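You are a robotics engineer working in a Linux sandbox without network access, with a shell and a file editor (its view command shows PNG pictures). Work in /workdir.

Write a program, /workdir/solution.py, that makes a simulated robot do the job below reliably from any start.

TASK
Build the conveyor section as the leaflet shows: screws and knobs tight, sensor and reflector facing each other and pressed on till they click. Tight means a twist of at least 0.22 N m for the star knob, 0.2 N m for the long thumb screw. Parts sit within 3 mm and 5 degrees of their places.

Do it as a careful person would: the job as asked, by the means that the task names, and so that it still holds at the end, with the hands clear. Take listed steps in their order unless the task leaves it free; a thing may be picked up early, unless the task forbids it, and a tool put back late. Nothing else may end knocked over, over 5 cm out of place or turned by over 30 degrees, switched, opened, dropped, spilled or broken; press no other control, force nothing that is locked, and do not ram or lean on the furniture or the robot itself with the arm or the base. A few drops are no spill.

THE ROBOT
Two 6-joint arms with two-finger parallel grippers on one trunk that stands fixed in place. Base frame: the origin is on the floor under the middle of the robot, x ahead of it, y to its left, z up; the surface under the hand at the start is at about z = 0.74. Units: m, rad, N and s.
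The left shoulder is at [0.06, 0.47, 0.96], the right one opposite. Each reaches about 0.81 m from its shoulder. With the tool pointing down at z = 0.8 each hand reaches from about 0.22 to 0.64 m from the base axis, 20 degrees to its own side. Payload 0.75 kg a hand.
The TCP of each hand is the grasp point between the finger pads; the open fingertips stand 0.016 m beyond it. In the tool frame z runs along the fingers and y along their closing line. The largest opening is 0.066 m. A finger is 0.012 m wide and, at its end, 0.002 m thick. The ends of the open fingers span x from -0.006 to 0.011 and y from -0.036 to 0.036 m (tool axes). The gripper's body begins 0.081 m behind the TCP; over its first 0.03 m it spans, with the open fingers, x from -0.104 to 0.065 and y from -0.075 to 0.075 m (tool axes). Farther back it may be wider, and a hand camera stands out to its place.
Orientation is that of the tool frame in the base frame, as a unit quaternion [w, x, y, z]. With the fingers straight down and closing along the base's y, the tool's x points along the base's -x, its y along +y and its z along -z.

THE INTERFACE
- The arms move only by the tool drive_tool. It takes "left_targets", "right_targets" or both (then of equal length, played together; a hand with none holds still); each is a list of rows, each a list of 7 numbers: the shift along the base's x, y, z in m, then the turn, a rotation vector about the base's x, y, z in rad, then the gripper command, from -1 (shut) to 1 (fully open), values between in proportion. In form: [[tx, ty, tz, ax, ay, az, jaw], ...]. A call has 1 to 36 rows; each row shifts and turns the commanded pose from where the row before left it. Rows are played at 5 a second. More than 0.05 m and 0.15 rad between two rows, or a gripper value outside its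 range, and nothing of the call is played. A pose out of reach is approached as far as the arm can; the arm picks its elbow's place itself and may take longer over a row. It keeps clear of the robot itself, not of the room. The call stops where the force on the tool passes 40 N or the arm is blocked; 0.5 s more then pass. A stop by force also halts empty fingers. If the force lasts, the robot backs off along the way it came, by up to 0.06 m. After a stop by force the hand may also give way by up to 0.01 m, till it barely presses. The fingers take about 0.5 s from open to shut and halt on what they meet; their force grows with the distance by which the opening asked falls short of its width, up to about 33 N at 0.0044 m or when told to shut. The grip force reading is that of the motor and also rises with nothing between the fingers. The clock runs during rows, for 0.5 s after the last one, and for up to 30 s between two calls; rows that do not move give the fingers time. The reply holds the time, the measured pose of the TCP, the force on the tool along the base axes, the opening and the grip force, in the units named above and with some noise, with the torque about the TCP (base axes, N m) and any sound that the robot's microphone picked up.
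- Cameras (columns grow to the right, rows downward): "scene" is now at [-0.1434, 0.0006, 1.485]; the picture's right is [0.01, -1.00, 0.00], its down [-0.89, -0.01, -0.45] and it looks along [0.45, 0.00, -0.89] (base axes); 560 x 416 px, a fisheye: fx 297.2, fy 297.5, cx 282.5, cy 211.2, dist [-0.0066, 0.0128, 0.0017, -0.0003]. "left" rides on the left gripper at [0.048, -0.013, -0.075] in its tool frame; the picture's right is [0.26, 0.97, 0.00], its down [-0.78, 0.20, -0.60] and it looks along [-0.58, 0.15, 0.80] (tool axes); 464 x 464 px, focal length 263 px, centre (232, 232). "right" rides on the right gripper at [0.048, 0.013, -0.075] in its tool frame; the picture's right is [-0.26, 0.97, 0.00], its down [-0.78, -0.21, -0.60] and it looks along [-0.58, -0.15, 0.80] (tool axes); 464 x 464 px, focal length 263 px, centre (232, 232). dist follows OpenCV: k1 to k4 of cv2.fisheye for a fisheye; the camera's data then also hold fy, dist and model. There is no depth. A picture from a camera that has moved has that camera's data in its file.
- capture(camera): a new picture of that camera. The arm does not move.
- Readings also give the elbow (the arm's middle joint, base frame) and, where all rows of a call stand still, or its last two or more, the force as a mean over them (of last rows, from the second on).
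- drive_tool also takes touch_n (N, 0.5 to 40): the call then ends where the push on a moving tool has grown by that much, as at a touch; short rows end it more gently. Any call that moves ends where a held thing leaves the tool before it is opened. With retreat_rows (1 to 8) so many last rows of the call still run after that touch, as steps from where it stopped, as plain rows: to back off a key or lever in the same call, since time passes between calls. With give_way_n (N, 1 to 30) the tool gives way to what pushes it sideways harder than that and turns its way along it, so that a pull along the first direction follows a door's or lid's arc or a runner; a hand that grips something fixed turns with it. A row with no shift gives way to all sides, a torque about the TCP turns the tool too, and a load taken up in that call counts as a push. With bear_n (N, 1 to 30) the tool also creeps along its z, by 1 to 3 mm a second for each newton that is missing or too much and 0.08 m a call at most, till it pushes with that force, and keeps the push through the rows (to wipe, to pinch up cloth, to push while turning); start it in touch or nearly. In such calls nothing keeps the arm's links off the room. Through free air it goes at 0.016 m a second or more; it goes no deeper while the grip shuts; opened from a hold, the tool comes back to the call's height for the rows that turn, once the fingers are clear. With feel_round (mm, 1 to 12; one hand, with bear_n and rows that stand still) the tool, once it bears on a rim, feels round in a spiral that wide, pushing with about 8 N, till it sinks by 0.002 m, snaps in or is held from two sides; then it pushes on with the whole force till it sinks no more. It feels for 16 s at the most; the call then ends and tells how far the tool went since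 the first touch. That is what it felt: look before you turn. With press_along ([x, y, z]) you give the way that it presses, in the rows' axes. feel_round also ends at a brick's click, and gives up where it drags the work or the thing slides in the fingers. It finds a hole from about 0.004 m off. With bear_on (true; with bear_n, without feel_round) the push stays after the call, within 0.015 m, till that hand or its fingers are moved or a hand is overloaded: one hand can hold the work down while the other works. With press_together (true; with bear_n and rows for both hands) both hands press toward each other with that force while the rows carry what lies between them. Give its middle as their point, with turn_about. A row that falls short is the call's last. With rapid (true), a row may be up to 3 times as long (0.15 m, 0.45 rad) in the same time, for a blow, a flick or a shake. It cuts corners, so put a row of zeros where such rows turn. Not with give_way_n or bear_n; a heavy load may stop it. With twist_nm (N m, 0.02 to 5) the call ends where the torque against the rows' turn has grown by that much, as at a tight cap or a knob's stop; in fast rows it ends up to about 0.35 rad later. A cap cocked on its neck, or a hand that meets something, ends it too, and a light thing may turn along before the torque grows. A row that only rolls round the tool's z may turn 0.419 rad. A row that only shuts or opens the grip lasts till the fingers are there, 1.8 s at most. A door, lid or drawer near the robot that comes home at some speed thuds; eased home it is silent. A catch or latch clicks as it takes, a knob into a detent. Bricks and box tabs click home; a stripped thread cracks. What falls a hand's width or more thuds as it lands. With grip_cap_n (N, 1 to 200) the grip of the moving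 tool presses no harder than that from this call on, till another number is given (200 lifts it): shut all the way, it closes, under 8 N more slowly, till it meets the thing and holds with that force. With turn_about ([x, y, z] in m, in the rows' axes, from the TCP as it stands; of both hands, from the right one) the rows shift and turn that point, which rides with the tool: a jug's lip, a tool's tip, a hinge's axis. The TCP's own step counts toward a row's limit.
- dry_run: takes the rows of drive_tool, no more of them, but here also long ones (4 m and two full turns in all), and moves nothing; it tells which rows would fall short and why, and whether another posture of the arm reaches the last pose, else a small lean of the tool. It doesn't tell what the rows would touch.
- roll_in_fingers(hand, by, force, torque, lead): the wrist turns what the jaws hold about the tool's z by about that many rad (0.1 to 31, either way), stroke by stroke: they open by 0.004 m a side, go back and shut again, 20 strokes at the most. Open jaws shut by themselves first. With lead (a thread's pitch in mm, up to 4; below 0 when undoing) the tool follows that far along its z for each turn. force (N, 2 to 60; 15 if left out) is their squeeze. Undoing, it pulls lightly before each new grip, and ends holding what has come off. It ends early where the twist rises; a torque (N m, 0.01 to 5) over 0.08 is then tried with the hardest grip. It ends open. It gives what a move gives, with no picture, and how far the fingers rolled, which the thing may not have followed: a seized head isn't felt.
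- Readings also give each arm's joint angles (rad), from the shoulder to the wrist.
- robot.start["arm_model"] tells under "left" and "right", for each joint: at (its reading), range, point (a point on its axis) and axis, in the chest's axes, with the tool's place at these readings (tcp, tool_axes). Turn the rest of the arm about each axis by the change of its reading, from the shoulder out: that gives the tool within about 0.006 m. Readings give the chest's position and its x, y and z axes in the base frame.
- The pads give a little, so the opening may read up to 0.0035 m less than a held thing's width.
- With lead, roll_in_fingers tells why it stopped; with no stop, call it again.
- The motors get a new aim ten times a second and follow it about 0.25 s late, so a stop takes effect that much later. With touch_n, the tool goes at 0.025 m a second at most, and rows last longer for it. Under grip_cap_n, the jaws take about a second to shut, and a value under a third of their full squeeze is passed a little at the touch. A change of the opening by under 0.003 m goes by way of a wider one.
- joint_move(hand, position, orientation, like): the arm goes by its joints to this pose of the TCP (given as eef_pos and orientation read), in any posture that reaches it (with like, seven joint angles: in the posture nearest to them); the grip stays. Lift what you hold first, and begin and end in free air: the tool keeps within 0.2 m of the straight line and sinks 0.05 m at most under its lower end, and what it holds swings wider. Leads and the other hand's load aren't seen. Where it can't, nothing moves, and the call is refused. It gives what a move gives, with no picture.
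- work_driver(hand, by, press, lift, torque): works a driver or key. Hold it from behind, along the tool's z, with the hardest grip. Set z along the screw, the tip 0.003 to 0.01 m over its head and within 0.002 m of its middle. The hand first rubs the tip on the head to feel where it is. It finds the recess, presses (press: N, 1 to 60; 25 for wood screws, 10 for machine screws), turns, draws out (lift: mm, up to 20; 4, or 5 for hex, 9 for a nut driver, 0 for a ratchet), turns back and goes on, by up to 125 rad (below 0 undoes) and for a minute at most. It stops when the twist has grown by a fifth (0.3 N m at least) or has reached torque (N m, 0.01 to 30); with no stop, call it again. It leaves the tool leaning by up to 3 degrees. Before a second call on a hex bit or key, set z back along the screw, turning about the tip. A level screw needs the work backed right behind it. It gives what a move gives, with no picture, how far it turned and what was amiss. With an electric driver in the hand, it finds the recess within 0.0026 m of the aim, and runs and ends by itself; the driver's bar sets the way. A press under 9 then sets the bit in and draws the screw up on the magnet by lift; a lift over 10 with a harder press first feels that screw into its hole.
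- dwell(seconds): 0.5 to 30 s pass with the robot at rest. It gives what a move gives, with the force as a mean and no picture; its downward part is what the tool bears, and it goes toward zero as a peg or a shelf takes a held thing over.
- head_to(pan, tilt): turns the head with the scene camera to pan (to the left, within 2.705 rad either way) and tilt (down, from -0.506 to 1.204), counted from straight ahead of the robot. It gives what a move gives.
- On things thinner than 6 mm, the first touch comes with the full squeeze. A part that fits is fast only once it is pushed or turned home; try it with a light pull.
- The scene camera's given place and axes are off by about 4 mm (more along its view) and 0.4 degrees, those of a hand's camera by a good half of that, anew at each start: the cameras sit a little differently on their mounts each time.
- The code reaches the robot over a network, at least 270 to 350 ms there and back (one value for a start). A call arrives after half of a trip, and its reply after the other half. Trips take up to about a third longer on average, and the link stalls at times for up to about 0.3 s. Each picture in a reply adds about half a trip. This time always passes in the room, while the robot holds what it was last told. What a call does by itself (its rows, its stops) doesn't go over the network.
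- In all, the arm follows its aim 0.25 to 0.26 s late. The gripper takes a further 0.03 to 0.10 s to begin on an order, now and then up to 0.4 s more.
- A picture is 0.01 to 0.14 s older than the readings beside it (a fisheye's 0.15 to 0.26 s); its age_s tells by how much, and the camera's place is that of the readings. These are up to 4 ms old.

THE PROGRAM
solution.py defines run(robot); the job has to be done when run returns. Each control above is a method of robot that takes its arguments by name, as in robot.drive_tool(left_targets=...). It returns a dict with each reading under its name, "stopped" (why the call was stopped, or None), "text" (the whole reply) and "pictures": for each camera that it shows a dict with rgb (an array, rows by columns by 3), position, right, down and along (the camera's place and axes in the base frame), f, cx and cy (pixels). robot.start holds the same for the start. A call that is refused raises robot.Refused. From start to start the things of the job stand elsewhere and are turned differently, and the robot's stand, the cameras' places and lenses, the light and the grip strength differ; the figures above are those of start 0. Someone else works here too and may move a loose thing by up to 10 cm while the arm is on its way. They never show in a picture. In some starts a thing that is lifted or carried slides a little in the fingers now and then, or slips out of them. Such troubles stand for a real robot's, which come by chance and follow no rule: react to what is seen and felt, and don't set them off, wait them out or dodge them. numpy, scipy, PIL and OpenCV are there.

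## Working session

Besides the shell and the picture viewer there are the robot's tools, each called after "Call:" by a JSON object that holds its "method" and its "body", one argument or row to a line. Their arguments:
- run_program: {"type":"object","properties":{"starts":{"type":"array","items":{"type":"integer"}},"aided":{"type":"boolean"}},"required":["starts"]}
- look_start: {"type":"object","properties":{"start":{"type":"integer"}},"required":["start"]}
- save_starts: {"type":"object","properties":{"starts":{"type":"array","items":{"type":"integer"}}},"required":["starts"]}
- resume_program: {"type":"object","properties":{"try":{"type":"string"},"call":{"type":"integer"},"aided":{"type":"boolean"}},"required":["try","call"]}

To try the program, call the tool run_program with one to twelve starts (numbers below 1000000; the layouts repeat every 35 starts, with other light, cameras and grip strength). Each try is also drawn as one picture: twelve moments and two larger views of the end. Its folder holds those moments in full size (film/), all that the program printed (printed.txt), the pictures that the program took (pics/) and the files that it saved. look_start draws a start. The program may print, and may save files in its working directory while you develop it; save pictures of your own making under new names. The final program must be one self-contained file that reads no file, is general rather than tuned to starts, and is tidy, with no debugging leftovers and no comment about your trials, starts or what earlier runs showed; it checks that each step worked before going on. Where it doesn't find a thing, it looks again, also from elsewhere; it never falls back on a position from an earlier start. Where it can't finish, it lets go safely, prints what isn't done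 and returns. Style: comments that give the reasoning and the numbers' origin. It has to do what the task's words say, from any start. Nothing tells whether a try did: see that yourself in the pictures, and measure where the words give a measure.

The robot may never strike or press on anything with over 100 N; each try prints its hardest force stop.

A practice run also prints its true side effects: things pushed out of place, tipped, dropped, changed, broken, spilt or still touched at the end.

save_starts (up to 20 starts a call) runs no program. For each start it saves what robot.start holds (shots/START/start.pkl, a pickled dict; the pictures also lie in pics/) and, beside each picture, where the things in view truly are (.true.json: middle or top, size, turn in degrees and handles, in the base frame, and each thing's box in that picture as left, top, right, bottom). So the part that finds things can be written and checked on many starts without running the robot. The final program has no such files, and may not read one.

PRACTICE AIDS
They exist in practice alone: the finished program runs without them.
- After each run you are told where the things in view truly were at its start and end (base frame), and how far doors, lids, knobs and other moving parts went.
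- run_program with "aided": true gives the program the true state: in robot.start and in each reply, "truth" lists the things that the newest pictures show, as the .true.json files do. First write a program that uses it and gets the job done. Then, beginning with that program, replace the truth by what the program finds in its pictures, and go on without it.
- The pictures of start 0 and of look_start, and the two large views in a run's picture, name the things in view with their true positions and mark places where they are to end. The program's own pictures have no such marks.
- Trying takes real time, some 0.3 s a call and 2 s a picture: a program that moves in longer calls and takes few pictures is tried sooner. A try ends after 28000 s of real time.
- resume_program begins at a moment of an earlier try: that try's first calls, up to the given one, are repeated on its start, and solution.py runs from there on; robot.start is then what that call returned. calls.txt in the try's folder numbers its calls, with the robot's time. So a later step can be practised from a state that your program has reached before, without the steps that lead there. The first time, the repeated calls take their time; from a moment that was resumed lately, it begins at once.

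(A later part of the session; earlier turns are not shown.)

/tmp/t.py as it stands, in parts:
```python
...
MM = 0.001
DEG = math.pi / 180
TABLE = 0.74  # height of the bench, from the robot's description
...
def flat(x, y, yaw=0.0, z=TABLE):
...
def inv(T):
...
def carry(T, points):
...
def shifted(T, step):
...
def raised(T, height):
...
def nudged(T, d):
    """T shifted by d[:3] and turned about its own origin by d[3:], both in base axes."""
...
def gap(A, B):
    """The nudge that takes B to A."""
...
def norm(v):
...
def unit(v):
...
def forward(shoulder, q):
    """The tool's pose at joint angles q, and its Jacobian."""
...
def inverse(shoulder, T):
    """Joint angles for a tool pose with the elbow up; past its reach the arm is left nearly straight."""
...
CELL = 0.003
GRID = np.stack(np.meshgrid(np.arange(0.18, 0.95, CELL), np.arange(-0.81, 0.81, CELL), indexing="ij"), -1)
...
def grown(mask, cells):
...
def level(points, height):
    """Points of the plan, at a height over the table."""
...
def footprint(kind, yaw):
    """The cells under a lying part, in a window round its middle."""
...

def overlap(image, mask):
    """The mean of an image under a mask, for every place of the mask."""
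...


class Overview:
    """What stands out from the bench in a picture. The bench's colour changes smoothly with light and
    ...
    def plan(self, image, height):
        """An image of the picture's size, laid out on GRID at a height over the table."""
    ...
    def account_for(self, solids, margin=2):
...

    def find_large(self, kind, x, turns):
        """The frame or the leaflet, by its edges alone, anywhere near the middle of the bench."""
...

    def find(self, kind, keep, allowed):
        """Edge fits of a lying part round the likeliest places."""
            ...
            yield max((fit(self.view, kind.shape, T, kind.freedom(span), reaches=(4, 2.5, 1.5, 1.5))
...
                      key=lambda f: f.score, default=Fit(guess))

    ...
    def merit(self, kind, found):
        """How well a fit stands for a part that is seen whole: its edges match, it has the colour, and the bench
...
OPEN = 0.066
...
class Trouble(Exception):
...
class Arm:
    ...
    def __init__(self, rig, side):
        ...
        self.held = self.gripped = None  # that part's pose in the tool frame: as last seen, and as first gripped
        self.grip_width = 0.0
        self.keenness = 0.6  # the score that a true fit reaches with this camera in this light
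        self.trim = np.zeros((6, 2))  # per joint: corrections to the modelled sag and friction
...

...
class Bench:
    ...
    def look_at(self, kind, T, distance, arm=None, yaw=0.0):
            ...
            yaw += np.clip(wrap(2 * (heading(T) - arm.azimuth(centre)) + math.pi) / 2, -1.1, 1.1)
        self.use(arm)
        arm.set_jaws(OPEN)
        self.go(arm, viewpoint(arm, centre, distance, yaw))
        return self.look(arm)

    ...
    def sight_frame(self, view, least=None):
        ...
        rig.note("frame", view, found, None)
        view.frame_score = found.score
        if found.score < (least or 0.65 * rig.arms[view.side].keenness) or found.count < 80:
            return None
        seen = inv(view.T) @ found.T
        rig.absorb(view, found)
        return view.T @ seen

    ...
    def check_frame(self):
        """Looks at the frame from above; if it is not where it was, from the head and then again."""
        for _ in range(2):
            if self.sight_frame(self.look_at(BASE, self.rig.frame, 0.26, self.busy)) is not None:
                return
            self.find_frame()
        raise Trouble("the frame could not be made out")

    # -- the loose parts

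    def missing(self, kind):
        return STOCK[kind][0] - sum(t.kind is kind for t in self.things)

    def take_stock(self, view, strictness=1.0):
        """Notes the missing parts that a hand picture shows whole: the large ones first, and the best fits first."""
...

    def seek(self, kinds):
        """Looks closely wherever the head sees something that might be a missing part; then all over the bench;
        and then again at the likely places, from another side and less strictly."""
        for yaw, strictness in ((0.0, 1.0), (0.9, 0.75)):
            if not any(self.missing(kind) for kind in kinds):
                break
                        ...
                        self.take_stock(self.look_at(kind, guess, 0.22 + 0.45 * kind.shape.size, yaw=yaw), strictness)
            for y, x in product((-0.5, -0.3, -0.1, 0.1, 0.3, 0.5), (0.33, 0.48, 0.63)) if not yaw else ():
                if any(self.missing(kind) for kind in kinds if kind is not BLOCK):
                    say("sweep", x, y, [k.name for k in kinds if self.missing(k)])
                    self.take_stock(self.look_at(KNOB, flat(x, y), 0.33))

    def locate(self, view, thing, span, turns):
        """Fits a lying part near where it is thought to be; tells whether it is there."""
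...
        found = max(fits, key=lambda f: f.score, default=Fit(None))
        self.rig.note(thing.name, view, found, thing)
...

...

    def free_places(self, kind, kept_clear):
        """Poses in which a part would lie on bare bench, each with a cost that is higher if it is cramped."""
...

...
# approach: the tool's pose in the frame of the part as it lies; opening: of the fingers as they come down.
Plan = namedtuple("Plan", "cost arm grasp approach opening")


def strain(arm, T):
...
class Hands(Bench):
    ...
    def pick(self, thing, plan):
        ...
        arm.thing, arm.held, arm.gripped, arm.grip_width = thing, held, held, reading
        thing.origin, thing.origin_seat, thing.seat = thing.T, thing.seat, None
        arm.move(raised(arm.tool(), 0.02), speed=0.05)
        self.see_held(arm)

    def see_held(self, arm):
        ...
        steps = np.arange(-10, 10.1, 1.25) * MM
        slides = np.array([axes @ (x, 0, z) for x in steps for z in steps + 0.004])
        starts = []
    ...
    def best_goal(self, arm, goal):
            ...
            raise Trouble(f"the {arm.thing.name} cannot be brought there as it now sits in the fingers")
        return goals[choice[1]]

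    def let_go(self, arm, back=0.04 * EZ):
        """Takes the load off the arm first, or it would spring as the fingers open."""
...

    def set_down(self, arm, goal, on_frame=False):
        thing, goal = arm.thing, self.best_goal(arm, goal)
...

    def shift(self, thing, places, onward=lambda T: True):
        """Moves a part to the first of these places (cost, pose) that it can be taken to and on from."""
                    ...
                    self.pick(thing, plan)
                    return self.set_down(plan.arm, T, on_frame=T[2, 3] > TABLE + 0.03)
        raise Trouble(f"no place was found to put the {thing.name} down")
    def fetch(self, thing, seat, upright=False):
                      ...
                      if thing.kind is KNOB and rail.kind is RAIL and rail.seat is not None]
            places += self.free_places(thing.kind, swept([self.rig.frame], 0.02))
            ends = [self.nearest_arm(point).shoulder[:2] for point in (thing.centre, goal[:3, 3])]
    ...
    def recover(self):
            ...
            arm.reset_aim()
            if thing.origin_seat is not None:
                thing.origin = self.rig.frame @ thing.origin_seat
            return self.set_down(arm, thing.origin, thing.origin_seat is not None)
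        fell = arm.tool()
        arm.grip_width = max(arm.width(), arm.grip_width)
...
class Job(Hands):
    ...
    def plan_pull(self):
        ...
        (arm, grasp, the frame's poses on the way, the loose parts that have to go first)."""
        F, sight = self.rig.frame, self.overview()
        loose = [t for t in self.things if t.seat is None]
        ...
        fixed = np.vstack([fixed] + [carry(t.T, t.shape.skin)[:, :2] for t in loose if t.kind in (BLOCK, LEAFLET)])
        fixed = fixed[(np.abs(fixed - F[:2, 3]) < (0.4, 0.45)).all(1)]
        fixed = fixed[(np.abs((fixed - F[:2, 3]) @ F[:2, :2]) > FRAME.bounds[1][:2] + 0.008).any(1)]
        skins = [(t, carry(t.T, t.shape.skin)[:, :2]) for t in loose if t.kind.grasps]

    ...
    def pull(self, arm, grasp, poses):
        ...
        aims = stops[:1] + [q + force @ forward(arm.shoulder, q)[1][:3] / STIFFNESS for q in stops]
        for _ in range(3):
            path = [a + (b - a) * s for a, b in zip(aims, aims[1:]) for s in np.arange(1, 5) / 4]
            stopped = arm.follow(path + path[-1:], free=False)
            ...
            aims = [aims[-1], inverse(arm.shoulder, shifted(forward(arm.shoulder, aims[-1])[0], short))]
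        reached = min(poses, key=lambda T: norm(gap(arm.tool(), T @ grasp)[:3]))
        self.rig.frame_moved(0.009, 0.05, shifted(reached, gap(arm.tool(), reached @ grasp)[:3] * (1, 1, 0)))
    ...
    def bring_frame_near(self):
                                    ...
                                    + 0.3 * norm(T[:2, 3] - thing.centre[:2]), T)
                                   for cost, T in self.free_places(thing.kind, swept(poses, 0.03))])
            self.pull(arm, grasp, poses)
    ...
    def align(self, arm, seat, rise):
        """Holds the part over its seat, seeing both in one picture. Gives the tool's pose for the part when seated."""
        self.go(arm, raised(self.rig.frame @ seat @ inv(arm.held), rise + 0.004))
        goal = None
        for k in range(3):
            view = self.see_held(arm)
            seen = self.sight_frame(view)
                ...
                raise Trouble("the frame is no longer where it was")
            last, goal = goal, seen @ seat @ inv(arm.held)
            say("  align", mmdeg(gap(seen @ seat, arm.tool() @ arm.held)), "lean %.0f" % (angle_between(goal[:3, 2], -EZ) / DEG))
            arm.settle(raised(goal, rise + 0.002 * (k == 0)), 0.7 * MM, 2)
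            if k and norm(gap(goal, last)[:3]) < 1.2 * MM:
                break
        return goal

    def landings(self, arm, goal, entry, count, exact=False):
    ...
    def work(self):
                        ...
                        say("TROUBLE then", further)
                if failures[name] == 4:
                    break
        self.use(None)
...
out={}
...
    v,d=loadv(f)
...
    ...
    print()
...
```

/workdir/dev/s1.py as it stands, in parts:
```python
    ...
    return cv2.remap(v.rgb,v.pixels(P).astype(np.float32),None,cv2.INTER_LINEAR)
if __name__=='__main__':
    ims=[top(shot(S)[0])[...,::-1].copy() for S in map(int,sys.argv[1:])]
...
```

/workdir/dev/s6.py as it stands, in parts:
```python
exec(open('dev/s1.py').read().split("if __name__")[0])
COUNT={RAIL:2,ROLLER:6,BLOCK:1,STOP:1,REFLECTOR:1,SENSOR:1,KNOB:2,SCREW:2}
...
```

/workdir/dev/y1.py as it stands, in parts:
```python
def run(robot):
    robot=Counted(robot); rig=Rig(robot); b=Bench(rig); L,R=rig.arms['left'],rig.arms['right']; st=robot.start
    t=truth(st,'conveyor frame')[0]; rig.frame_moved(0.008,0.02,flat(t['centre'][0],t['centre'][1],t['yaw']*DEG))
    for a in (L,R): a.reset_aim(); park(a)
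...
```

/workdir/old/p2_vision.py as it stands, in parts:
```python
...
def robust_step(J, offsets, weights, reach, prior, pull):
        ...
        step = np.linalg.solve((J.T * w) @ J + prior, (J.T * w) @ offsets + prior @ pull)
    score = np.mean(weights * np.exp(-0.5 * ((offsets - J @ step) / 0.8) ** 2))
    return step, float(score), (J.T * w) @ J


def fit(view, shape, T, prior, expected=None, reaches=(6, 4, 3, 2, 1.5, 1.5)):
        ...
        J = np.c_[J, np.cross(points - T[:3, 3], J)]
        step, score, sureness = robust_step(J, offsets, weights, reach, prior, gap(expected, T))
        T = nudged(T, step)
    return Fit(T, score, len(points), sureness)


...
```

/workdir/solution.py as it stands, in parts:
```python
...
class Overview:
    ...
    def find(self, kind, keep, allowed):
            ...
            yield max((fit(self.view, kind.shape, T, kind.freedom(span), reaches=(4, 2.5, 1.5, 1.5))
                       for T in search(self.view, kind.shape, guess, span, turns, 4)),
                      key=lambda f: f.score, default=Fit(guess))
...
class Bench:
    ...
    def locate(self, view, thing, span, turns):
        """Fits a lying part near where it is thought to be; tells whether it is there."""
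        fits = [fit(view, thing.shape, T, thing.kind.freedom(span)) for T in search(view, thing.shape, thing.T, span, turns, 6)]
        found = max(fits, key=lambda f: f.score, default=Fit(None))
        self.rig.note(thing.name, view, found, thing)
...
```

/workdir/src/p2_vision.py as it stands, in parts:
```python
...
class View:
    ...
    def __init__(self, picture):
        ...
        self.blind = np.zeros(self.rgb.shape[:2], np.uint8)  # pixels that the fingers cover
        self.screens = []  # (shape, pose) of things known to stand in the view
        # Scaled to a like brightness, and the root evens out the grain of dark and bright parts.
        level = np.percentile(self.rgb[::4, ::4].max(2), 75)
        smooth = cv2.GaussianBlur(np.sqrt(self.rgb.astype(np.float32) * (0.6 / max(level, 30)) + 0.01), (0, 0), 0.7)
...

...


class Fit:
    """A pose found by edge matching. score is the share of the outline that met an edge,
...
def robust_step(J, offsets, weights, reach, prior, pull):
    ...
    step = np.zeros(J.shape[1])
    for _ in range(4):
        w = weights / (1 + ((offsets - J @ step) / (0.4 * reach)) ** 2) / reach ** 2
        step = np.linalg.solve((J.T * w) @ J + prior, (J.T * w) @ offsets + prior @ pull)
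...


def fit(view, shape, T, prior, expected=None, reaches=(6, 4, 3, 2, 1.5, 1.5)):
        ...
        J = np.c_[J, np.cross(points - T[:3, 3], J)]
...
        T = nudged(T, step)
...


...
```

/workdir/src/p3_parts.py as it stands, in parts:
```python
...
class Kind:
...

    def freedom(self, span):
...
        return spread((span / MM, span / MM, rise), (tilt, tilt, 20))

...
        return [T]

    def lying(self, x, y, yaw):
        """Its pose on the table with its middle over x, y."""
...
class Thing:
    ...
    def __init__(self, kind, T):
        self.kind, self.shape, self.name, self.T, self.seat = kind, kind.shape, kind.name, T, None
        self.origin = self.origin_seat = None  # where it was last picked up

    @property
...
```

View /workdir/dev/m.png

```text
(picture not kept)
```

```bash
cd /workdir; cat > dev/ed.py <<'EOF'
def sub(f,a,b,n=1):
    f='/workdir/src/'+f; s=open(f).read(); assert s.count(a)>=1,(f,a); open(f,'w').write(s.replace(a,b) if n==0 else s.replace(a,b,n))
def between(f,a,b,new):
    f='/workdir/src/'+f; s=open(f).read(); i=s.index(a); j=s.index(b,i+1) if b else len(s); open(f,'w').write(s[:i]+new+s[j:])
EOF
python3 - <<'EOF'
exec(open('/workdir/dev/ed.py').read())
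f='p2_vision.py'
sub(f,'''    score = np.mean(weights * np.exp(-0.5 * ((offsets - J @ step) / 0.8) ** 2))
    return step, float(score), (J.T * w) @ J
''','''    return step, weights * np.exp(-0.5 * ((offsets - J @ step) / 0.8) ** 2), (J.T * w) @ J
''')
sub(f,'''        step, score, sureness = robust_step(J, offsets, weights, reach, prior, gap(expected, T))
        T = nudged(T, step)
    return Fit(T, score, len(points), sureness)
''','''        step, met, sureness = robust_step(J, offsets, weights, reach, prior, gap(expected, T))
        T = nudged(T, step)
    # Many parallel edges count little more than a few, or the sides of a long thing would outvote its ends.
    crowding = 0.02 + ((normals @ normals[::1 + len(points) // 100].T) ** 8).mean(1)
    return Fit(T, float(np.average(met, weights=crowding ** -BALANCE)), len(points), sureness)
''')
sub(f,"class Fit:","BALANCE = 0.8\n\n\nclass Fit:")
f='p3_parts.py'
between(f,"    def freedom(self, span):","    def lying(",'''    def freedom(self, span):
        """The prior for fitting it as it lies. A screw may rest on its tip or on its shoulder."""
        rise, tilt = (1.5, 2) if self is SCREW else (0.7, 0.3)
        return spread((span / MM, span / MM, rise), (tilt, tilt, 20))

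    def rests(self, T):
        """The heights at which it may lie: a roller in its rack is 8 mm higher than one on the table."""
        if self is ROLLER and T[2, 3] < TABLE + 0.03:
            return [raised(T, TABLE + z * MM - T[2, 3]) for z in (22, 14)]
        return [T]

''')
f='p4_overview.py'
sub(f,'''                       for T in search(self.view, kind.shape, guess, span, turns, 4)),''','''                       for rest in kind.rests(guess) for T in search(self.view, kind.shape, rest, span, turns, 4)),''')
f='p6_bench.py'
sub(f,'''        fits = [fit(view, thing.shape, T, thing.kind.freedom(span)) for T in search(view, thing.shape, thing.T, span, turns, 6)]
''','''        fits = [fit(view, thing.shape, T, thing.kind.freedom(span), reaches=(4, 3, 2, 1.5, 1.5))
                for rest in thing.kind.rests(thing.T) for T in search(view, thing.shape, rest, span, turns, 6)]
''')
EOF
cat > dev/t7.py <<'EOF'
import sys,glob
# compare old and new scores on saved views
K={k.name:k for k in KINDS}
out={}
for f in sorted(glob.glob('runs/025_start*/v/*.pkl')):
    v,d=loadv(f)
    if d['found'] is None or 'scene' in d['what']: continue
    shape=FRAME if d['what']=='frame' else K[d['what'].replace('held ','').replace('seated ','')].shape
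    r=[]
    for BALANCE in (0,0.8): r.append(fit(v,shape,d['found'],spread(.3,.1),reaches=(1.5,)).score)
    out.setdefault(d['what'],[]).append(r)
for k,r in out.items(): print('%-22s'%k,len(r),np.percentile(np.array(r)[:,0],[0,10,50,100]),np.percentile(np.array(r)[:,1],[0,10,50,100]))
for n,span in ((32,.012),(33,.003),(42,.012),(51,.012),(69,.012),(70,.012),(77,.012)):
    v,d=loadv('runs/025_start10/v/%03d.pkl'%n); v.screens=[s for s in v.screens if norm(s[1][:3,3]-d['ref'][:3,3])>.02]
    for rest in ROLLER.rests(d['ref']):
        b=max((fit(v,ROLLER.shape,T,ROLLER.freedom(span),reaches=(4,3,2,1.5,1.5)) for T in search(v,ROLLER.shape,rest,span,np.arange(-6,7,2)*DEG,6)),key=lambda f:f.score)
        print(n,'%.2f'%b.score,np.round(b.T[:3,3]*1000,1),end=' | ')
    print()
for f,k in (('runs/025_start2/v/014.pkl',ROLLER),('runs/025_start8/v/019.pkl',SCREW),('runs/025_start8/v/016.pkl',ROLLER),('runs/025_start8/v/015.pkl',ROLLER)):
    v,d=loadv(f); o=Overview(v); o.account_for(v.screens); near=np.linalg.norm(level(GRID,0)-v.T[:3,3],axis=2)<0.48
    o.on_bench[:]=True
    for fd in o.find(k,8,near): print(f[5:],k.name,np.round(carry(fd.T,k.shape.middle)*1000),'score %.2f merit %.2f'%(fd.score,o.merit(k,fd)/STOCK[k][1])) if o.merit(k,fd)>0.1 else 0
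EOF
cat src/p*.py dev/dbg.py dev/t7.py > /tmp/t.py; OMP_NUM_THREADS=1 timeout 500 python3 /tmp/t.py
```

```text
frame                  76 [0.43 0.61 0.69 0.83] [0.43 0.59 0.68 0.83]
guide rail             14 [0.78 0.78 0.85 0.95] [0.78 0.79 0.85 0.95]
held guide rail        10 [0.62 0.64 0.74 0.93] [0.48 0.65 0.76 0.9 ]
star knob              2 [0.43 0.44 0.46 0.5 ] [0.43 0.44 0.46 0.49]
held star knob         2 [0.56 0.57 0.58 0.6 ] [0.57 0.57 0.59 0.61]
end stop               2 [0.64 0.66 0.74 0.83] [0.65 0.66 0.71 0.76]
held end stop          2 [0.55 0.55 0.55 0.56] [0.53 0.53 0.53 0.53]
roller                 23 [0.33 0.42 0.7  0.85] [0.34 0.4  0.7  0.84]
held roller            34 [0.35 0.54 0.74 0.89] [0.21 0.33 0.73 0.88]
seated roller          3 [0.49 0.53 0.71 0.75] [0.52 0.54 0.62 0.74]
reflector              4 [0.6  0.61 0.63 0.66] [0.62 0.62 0.63 0.64]
held reflector         4 [0.58 0.58 0.62 0.68] [0.61 0.61 0.63 0.67]
32 0.50 [447.  293.4 761.9] | 32 0.41 [448.5 291.4 753.8] | 
33 0.66 [447.4 293.4 762.2] | 33 0.24 [447.2 296.2 754. ] | 
42 0.52 [447.1 294.2 761.9] | 42 0.42 [448.5 292.2 753.9] | 
51 0.50 [496.5 290.1 762. ] | 51 0.37 [498.4 293.6 753.9] | 
69 0.43 [393.1 297.  762.1] | 69 0.39 [396.4 300.1 753.8] | 
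70 0.65 [396.4 297.4 762.1] | 70 0.31 [395.  286.1 753.8] | 
77 0.48 [545.4 286.4 762. ] | 77 0.37 [546.8 284.5 753.9] | 
025_start2/v/014.pkl roller [368. 484. 762.] score 0.63 merit 2.70
025_start2/v/014.pkl roller [418. 480. 762.] score 0.67 merit 2.84
025_start2/v/014.pkl roller [468. 476. 762.] score 0.64 merit 1.83
025_start2/v/014.pkl roller [568. 469. 762.] score 0.66 merit 2.73
025_start2/v/014.pkl roller [741. 380. 754.] score 0.56 merit 1.29
025_start8/v/016.pkl roller [623. 438. 754.] score 0.30 merit 0.63
025_start8/v/015.pkl roller [561. 438. 762.] score 0.43 merit 1.78
025_start8/v/015.pkl roller [512. 448. 762.] score 0.42 merit 1.72
025_start8/v/015.pkl roller [569. 470. 754.] score 0.30 merit 0.62
```

```bash
cd /workdir; python3 - <<'EOF'
exec(open('/workdir/dev/ed.py').read())
f='p2_vision.py'
sub(f,"BALANCE = 0.8\n\n\nclass Fit:","class Fit:"); sub(f,"-BALANCE","-0.8")
f='p4_overview.py'
sub(f,'''def overlap(image, mask):''','''def cells_under(solids):
    cells = np.zeros(GRID.shape[:2], bool)
    for shape, T in solids:
        for corners in shape.solids:
            outline = np.round((carry(T, corners)[:, :2] - GRID[0, 0]) / CELL).astype(np.int32)
            cv2.fillConvexPoly(cells.view(np.uint8), cv2.convexHull(outline[:, ::-1].copy()), 1)
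    return cells


def overlap(image, mask):''')
sub(f,'''    def find_large(self''','''    def blocked(self):
        """The cells beyond the bench or under something that is not accounted for. Shadows stand out less than that."""
        return grown(~grown(self.plan(self.odd * self.open, 0.004) < 0.85, 1), 1) | ~self.bench

    def find_large(self''')
f='p6_bench.py'
between(f,'''    def seek(self, kinds):''','''            if not any(self.missing''','''    def seek(self, kinds):
        """Looks closely wherever the head sees something that might be a missing part. What is still missing
        is sought again from other sides, all over the bench, and less and less strictly."""
        for yaw, strictness in ((0.0, 1.5), (0.8, 1.2), (-0.8, 0.85)):
''')
sub(f,'''(0.33, 0.48, 0.63)) if not yaw else ():''','''(0.33, 0.48, 0.63)) if yaw > 0 else ():''')
sub(f,'''self.take_stock(self.look_at(KNOB, flat(x, y), 0.33))''','''self.take_stock(self.look_at(KNOB, flat(x, y), 0.33), strictness)''')
sub(f,'''def take_stock(self, view, strictness=1.0):''','''def take_stock(self, view, strictness=1.2):''')
sub(f,'''        self.use(arm)
        arm.set_jaws(OPEN)
''','''        self.use(arm)
        if not arm.thing:
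            arm.set_jaws(OPEN)
''')
between(f,'''    def free_places(self''',None,'''    def blocked(self):
        """The cells that are off the bench or taken by things that are not known, such as the rollers' rack."""
        sight = self.overview()
        sight.account_for(self.solids(), 3)
        return sight.blocked()

    def free_places(self, thing, kept_clear):
        """Poses in which a part would lie on free bench, each with a cost that is higher if it is cramped."""
        kind, places = thing.kind, []
        free = ~(self.blocked() | cells_under(self.solids(thing)) | kept_clear)
        for yaw in np.arange(0, 180, 10 if kind is RAIL else 45) * DEG:
            fits, roomy = (overlap(free, grown(footprint(kind, yaw), cells))[::3, ::3] > 0.999 for cells in (5, 7))
            for half in (0, math.pi)[:1 + (kind.turns == 1)]:
                T = kind.lying(0, 0, yaw + half)
                places += [(0.1 * (not wide), shifted(T, (*point, 0))) for point, wide in zip(GRID[::3, ::3][fits], roomy[fits])]
        return places
''')
sub(f,'''        view.frame_score = found.score
        if found.score < (least or 0.65 * rig.arms[view.side].keenness) or found.count < 80:
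            return None
''','''        view.frame_score = found.score
        if found.count < 40 and deviation[:2].max() < 2.5 * MM:  # it is all but hidden, and was seen a moment ago
            return rig.frame
        if found.count < 40 or found.score < (least or 0.65 * rig.arms[view.side].keenness):
            return None
''')
sub('p2_vision.py','''        self.screens = []  # (shape, pose) of things known to stand in the view
''','''        self.screens = []  # (shape, pose) of things known to stand in the view
        self.frame_score = 0.0
''')
f='p7_hands.py'
sub(f,"places += self.free_places(thing.kind, swept([self.rig.frame], 0.02))","places += self.free_places(thing, swept([self.rig.frame], 0.02))")
sub(f,'''        thing.origin, thing.origin_seat, thing.seat = thing.T, thing.seat, None
''','''        arm.origin = Origin(arm.tool(), thing.T, thing.seat is not None)
        thing.seat = None
''')
sub('p3_parts.py','''        self.origin = self.origin_seat = None  # where it was last picked up
''','')
sub('p5_robot.py','''        self.grip_width = 0.0
''','''        self.origin = None  # where it was taken from
        self.grip_width = 0.0
''')
sub(f,'''Plan = namedtuple("Plan", "cost arm grasp approach opening")
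''','''Plan = namedtuple("Plan", "cost arm grasp approach opening")
Origin = namedtuple("Origin", "tool part on_frame")
''')
sub(f,"for x in steps for z in steps + 0.004])","for x in steps for z in steps])")
between(f,'''    def set_down(self''','''    def shift(self''','''    def set_down(self, arm, tool, goal, on_frame):
        """Lowers the held part, with the tool at about this pose, till it rests as it would at its goal."""
        thing = arm.thing
        self.go(arm, raised(tool, 0.015))
        self.see_held(arm)
        bottom, lowest = (carry(T, thing.shape.skin)[:, 2].min() for T in (goal, tool @ arm.held))
        tool = shifted(tool, np.r_[(carry(goal, thing.shape.middle) - carry(tool @ arm.held, thing.shape.middle))[:2], bottom - lowest])
        arm.settle(raised(tool, 0.006), 1.2 * MM, 2)
        arm.move(raised(tool, -0.004), speed=0.03, free=False)
        say("  set down", mmdeg(gap(arm.tool() @ arm.held, goal)))
        thing.T = righted(thing.kind, shifted(goal, gap(arm.tool(), tool)[:3] * (1, 1, 0)))
        thing.seat = inv(self.rig.frame) @ thing.T if on_frame else None
        self.let_go(arm)

''')
sub(f,'''                    return self.set_down(plan.arm, T, on_frame=T[2, 3] > TABLE + 0.03)''','''                    goal = self.best_goal(plan.arm, T)
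                    return self.set_down(plan.arm, goal @ inv(plan.arm.held), goal, on_frame=T[2, 3] > TABLE + 0.03)''')
sub(f,'''            if thing.origin_seat is not None:
                thing.origin = self.rig.frame @ thing.origin_seat
            return self.set_down(arm, thing.origin, thing.origin_seat is not None)
''','''            return self.set_down(arm, *arm.origin)
''')
f='p8_job.py'
between(f,"        F, sight = self.rig.frame, self.overview()","        fixed = fixed[(np.abs(fixed - F",'''        F = self.rig.frame
        loose = [t for t in self.things if t.seat is None]
        fixed = GRID[self.blocked() | cells_under((t.shape, t.T) for t in loose if t.kind in (BLOCK, LEAFLET, ROLLER))][::3]
''')
sub(f,"for t in loose if t.kind.grasps]","for t in loose if t.kind not in (BLOCK, LEAFLET, ROLLER)]")
sub(f,"self.free_places(thing.kind, swept(poses, 0.03))","self.free_places(thing, swept(poses, 0.02))")
between(f,"        for _ in range(3):\n            path = [a + (b - a)","        reached = min(poses",'''        for _ in range(2):
            path = [a + (b - a) * s for a, b in zip(aims, aims[1:]) for s in np.arange(1, 5) / 4]
            stopped = arm.follow(path + path[-1:], free=False)
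            short = gap(poses[-1] @ grasp, arm.tool())[:3] @ unit(force)
            say("  pulled", stopped, mmdeg(gap(arm.tool(), poses[-1] @ grasp)), arm.reading("wrist_force"))
            if stopped or short < 0.008:
                break
            aims = [aims[-1], inverse(arm.shoulder, shifted(forward(arm.shoulder, aims[-1])[0], short * unit(force)))]
''')
between(f,"        self.go(arm, raised(self.rig.frame @ seat @ inv(arm.held), rise + 0.004))","            last, goal = goal",'''        goal, checked = None, False
        for k in range(3):
            if goal is None:
                self.go(arm, raised(self.rig.frame @ seat @ inv(arm.held), rise + 0.004))
            seen = self.sight_frame(self.see_held(arm))
            if seen is None and not checked:
                self.rig.frame_moved(0.006, 0.02)
                self.go(arm, viewpoint(arm, self.rig.frame[:3, 3], 0.3))
                if self.sight_frame(self.see_held(arm)) is None:
                    raise Trouble("the frame is no longer where it was")
                goal, checked = None, True
                continue
            seen = self.rig.frame if seen is None else seen
''')
sub(f,'''            if k and norm(gap(goal, last)[:3]) < 1.2 * MM:
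                break
        return goal
''','''            if last is not None and norm(gap(goal, last)[:3]) < 1.2 * MM:
                break
        return goal
''')
sub(f,'''        for k in range(3):
            if goal is None:''','''        for _ in range(4):
            if goal is None:''')
sub(f,"rise + 0.002 * (k == 0))","rise + 0.002 * (last is None))")
sub(f,'''        return goal

    def landings''','''        if goal is None:
            raise Trouble("the frame could not be made out")
        return goal

    def landings''')
sub(f,'''                if failures[name] == 4:
''','''                if failures[name] == 4 or any(arm.thing for arm in self.arms):
''')
EOF
cat > dev/off.py <<'EOF'
import sys,json
exec(open('dev/s1.py').read().split("def top")[0])
class FakeRobot:
    Refused=KeyError; start={}
def offline(S):
    v,tr=shot(S); job=Job(FakeRobot()); fr=[t for t in tr if t['name']=='conveyor frame'][0]
    F=flat(*fr['centre'][:2],fr['yaw']*DEG); job.rig.spells=[dict(pose=F)]
    job.things=truth_things(tr); o=Overview(v)
    cells=GRID[o.bare]; x0=np.percentile(cells[:,0],0.1); y0,y1=np.percentile(cells[:,1],[0.1,99.9])
    bench=(GRID[...,0]>x0+.004)&(GRID[...,1]>y0+.004)&(GRID[...,1]<y1-.004); job.top=bench
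    job.blocked=lambda: ~bench
    job.things+=[Thing(LEAFLET,flat(F[0,3]+0.15,(y0+y1)/2+0.02,0)@LEAFLET.rest),Thing(BLOCK,BLOCK.lying(F[0,3]-0.05,F[1,3]-0.38,0))]
    job.places=leaflet_places(int(np.sign(F[0,1])))
    return job,(x0,y0,y1)
def picture(job,label=''):
    im=np.zeros((*GRID.shape[:2],3),np.uint8); im[job.top]=(90,70,20)
    for (s,T),c in zip(job.solids(),[(150,150,150)]+[{RAIL:(255,255,255),ROLLER:(200,200,120),STOP:(0,220,220),BLOCK:(60,120,180),SENSOR:(255,0,0),REFLECTOR:(0,100,255),LEAFLET:(120,120,160),KNOB:(0,0,0),SCREW:(0,0,200)}[t.kind] for t in job.things]): im[cells_under([(s,T)])]=c
    for a in job.arms: im[np.abs(np.linalg.norm(GRID-a.shoulder[:2],axis=2)-0.582)<0.002]=(0,160,0)
    im=im[::-1,::-1][40:].copy(); cv2.putText(im,label,(3,14),0,0.5,(0,255,255),1); return im
if __name__=='__main__' and sys.argv[1]=='bench':
    for S in range(35):
        job,b=offline(S); print(S,np.round(b,3),job.rig.frame[:2,3],len(job.things))
EOF
cat src/p*.py dev/dbg.py dev/off.py > /tmp/t.py; OMP_NUM_THREADS=1 timeout 500 python3 /tmp/t.py bench
```

```text
0 [ 0.24 -0.65  0.63] [0.51 0.04] 17
1 [ 0.25 -0.64  0.64] [ 0.5  -0.01] 17
2 [ 0.25 -0.49  0.8 ] [0.52 0.18] 17
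3 [ 0.25 -0.55  0.74] [0.5  0.14] 17
4 [ 0.23 -0.6   0.68] [0.5  0.08] 17
5 [ 0.25 -0.73  0.55] [ 0.52 -0.09] 17
6 [ 0.25 -0.54  0.7 ] [0.54 0.13] 17
7 [ 0.31 -0.6   0.69] [0.57 0.08] 17
8 [ 0.3  -0.55  0.74] [0.54 0.13] 17
9 [ 0.25 -0.61  0.68] [0.52 0.09] 17
10 [ 0.3  -0.69  0.59] [ 0.55 -0.05] 17
11 [ 0.2  -0.55  0.81] [0.5  0.14] 17
12 [ 0.3  -0.49  0.69] [0.59 0.14] 17
13 [ 0.25 -0.6   0.7 ] [0.52 0.09] 17
14 [ 0.25 -0.43  0.78] [0.51 0.2 ] 17
15 [ 0.26 -0.53  0.75] [0.52 0.1 ] 17
16 [ 0.26 -0.74  0.54] [ 0.54 -0.11] 17
17 [ 0.2  -0.81  0.74] [0.55 0.08] 17
18 [ 0.26 -0.53  0.75] [0.53 0.14] 17
19 [ 0.24 -0.63  0.64] [ 0.53 -0.04] 17
20 [ 0.29 -0.68  0.59] [ 0.58 -0.03] 17
21 [ 0.25 -0.54  0.74] [0.54 0.1 ] 17
22 [ 0.18 -0.69  0.68] [ 0.45 -0.03] 17
23 [ 0.25 -0.55  0.74] [0.53 0.13] 17
24 [ 0.25 -0.54  0.75] [0.51 0.13] 17
25 [ 0.2  -0.81  0.64] [ 0.54 -0.1 ] 17
26 [ 0.24 -0.55  0.73] [0.52 0.1 ] 17
27 [ 0.26 -0.53  0.76] [0.53 0.08] 17
28 [ 0.24 -0.44  0.77] [0.52 0.21] 17
29 [ 0.3  -0.68  0.6 ] [ 0.56 -0.07] 17
30 [ 0.25 -0.54  0.73] [0.53 0.13] 17
31 [ 0.24 -0.48  0.8 ] [0.51 0.15] 17
32 [ 0.25 -0.43  0.81] [0.52 0.17] 17
33 [ 0.25 -0.54  0.76] [0.54 0.07] 17
34 [ 0.25 -0.58  0.68] [0.54 0.09] 17
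```

```bash
cd /workdir; ls; wc -l src/*.py dev/*.py; cat mk.sh; cat src/p1_math.py
```

```text
dev
mk.sh
old
pics
runs
shots
solution.py
src
start0
   137 src/p1_math.py
   305 src/p2_vision.py
   204 src/p3_parts.py
   177 src/p4_overview.py
   320 src/p5_robot.py
   278 src/p6_bench.py
   234 src/p7_hands.py
   433 src/p8_job.py
    27 dev/base.py
    30 dev/c1.py
    40 dev/c2.py
     6 dev/c3.py
     3 dev/c4.py
    19 dev/c5.py
    19 dev/c6.py
    15 dev/crop.py
    41 dev/d1.py
    16 dev/d2.py
    73 dev/dbg.py
    19 dev/e1.py
    41 dev/e2.py
    24 dev/e3.py
    23 dev/e4.py
    41 dev/e5.py
    23 dev/e6.py
     4 dev/ed.py
    17 dev/f1.py
    30 dev/f2.py
    15 dev/f3.py
    35 dev/f4.py
    16 dev/f5.py
     9 dev/f6.py
    10 dev/f7.py
    10 dev/f8.py
     9 dev/g1.py
     5 dev/g2.py
    50 dev/g3.py
    31 dev/kin.py
    19 dev/kin0.py
    14 dev/mont.py
    22 dev/off.py
    10 dev/plot.py
    10 dev/s1.py
    19 dev/s10.py
     8 dev/s11.py
    24 dev/s2.py
    15 dev/s3.py
    17 dev/s4.py
     6 dev/s5.py
    13 dev/s6.py
     6 dev/s7.py
    17 dev/s8.py
    17 dev/s9.py
    13 dev/summ.py
    15 dev/summ2.py
    12 dev/t1.py
    15 dev/t2.py
    26 dev/t3.py
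    12 dev/t4.py
    19 dev/t5.py
    14 dev/t6.py
    22 dev/t7.py
   157 dev/vis0.py
    21 dev/x1.py
    42 dev/x2.py
    38 dev/x3.py
    15 dev/x4.py
    16 dev/x5.py
    89 dev/xl.py
    12 dev/y1.py
  3544 total
#!/bin/bash
# mk.sh out extra...
out=$1; shift
cat /workdir/src/p*.py /workdir/dev/dbg.py "$@" > $out
import math
from collections import namedtuple
from functools import cached_property, lru_cache
from itertools import product

import cv2
import numpy as np
from scipy.spatial.transform import Rotation

MM = 0.001
DEG = math.pi / 180
TABLE = 0.74  # height of the bench, from the robot's description
EX, EY, EZ = np.eye(3)


# ---------------------------------------------------------------- geometry
# Poses are 4 x 4 matrices in the base frame unless their name says otherwise.

def rot(vector):
    if np.ndim(vector) > 1:
        return Rotation.from_rotvec(vector).as_matrix()
    return cv2.Rodrigues(np.asarray(vector, float))[0]


def rotvec(matrix):
    return Rotation.from_matrix(matrix).as_rotvec()


def pose(R=np.eye(3), p=(0, 0, 0)):
    T = np.eye(4)
    T[:3, :3], T[:3, 3] = R, p
    return T


def flat(x, y, yaw=0.0, z=TABLE):
    return pose(rot(EZ * yaw), (x, y, z))


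def at(x=0, y=0, z=0, R=np.eye(3)):
    """A pose given in millimetres."""
    return pose(R, np.array([x, y, z]) * MM)


def inv(T):
    return pose(T[:3, :3].T, -T[:3, :3].T @ T[:3, 3])


def carry(T, points):
    return np.asarray(points) @ T[:3, :3].T + T[:3, 3]


def shifted(T, step):
    return pose(T[:3, :3], T[:3, 3] + step)


def raised(T, height):
    return shifted(T, EZ * height)


def spins(T, axis, degrees):
    """T turned about one of its own axes by each of these angles."""
    return [T @ pose(rot(axis * d * DEG)) for d in degrees]


def swivelled(T, point, turn):
    """T turned about a point by a rotation vector."""
    return pose(rot(turn), point) @ shifted(T, -point)


def nudged(T, d):
    """T shifted by d[:3] and turned about its own origin by d[3:], both in base axes."""
    return pose(rot(d[3:]) @ T[:3, :3], T[:3, 3] + d[:3])


def gap(A, B):
    """The nudge that takes B to A."""
    return np.r_[A[:3, 3] - B[:3, 3], rotvec(A[:3, :3] @ B[:3, :3].T)]


def norm(v):
    return float(np.linalg.norm(v))


def unit(v):
    v = np.asarray(v, float)
    return v / np.maximum(np.linalg.norm(v, axis=-1, keepdims=True), 1e-12)


def heading(T):
    return math.atan2(T[1, 0], T[0, 0])


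def wrap(angle):
    return (angle + math.pi) % (2 * math.pi) - math.pi


def angle_between(a, b):
    return math.acos(np.clip(unit(a) @ unit(b), -1, 1))


# ---------------------------------------------------------------- arm kinematics
# Link lengths and joint ranges are those of robot.start["arm_model"]. Joint angles
# here are six, and all count the same way round on both arms.

SIGN = {"left": 1, "right": -1}
UPPER_ARM, ELBOW_OFFSET, FOREARM, HAND = 0.3, 0.0595, 0.3, 0.1997
JOINT_LOW = np.array([-3.05, -1.81, 0.04, -3.05, -1.83, -3.05])
JOINT_HIGH = np.array([3.05, 1.22, 3.10, 3.05, 2.19, 3.05])
DOWN = np.diag([-1.0, 1.0, -1.0])


def forward(shoulder, q):
    """The tool's pose at joint angles q, and its Jacobian."""
    links = ((2, (0, 0, 0)), (1, (ELBOW_OFFSET, 0, UPPER_ARM)), (1, (0, 0, FOREARM)),
             (2, (0, 0, 0)), (1, (0, 0, 0)), (2, (0, 0, HAND)))
    R, p, points, axes = np.eye(3), shoulder, [], []
    for angle, (axis, link) in zip(q, links):
        points.append(p)
        axes.append(R[:, axis])
        c, s = math.cos(angle), math.sin(angle)
        R = R @ ([[c, -s, 0], [s, c, 0], [0, 0, 1]] if axis == 2 else [[c, 0, s], [0, 1, 0], [-s, 0, c]])
        p = p + R @ link
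    return pose(R, p), np.vstack([np.cross(axes, p - np.array(points)).T, np.transpose(axes)])


def inverse(shoulder, T):
    """Joint angles for a tool pose with the elbow up; past its reach the arm is left nearly straight."""
    w = T[:3, 3] - HAND * T[:3, 2] - shoulder
    upper, offset = math.hypot(ELBOW_OFFSET, UPPER_ARM), math.atan2(ELBOW_OFFSET, UPPER_ARM)
    bend = math.acos(np.clip((w @ w - upper ** 2 - FOREARM ** 2) / (2 * upper * FOREARM), -1, 0.998))
    swing = math.atan2(w[1], w[0])
    pitch = (math.atan2(math.hypot(w[0], w[1]), w[2]) - offset
             - math.atan2(FOREARM * math.sin(bend), upper + FOREARM * math.cos(bend)))
    W = (rot(EZ * swing) @ rot(EY * (pitch + bend + offset))).T @ T[:3, :3]
    return np.array([swing, pitch, bend + offset, math.atan2(W[1, 2], W[0, 2]),
                     math.acos(np.clip(W[2, 2], -1, 1)), math.atan2(W[2, 1], -W[2, 0])])
```

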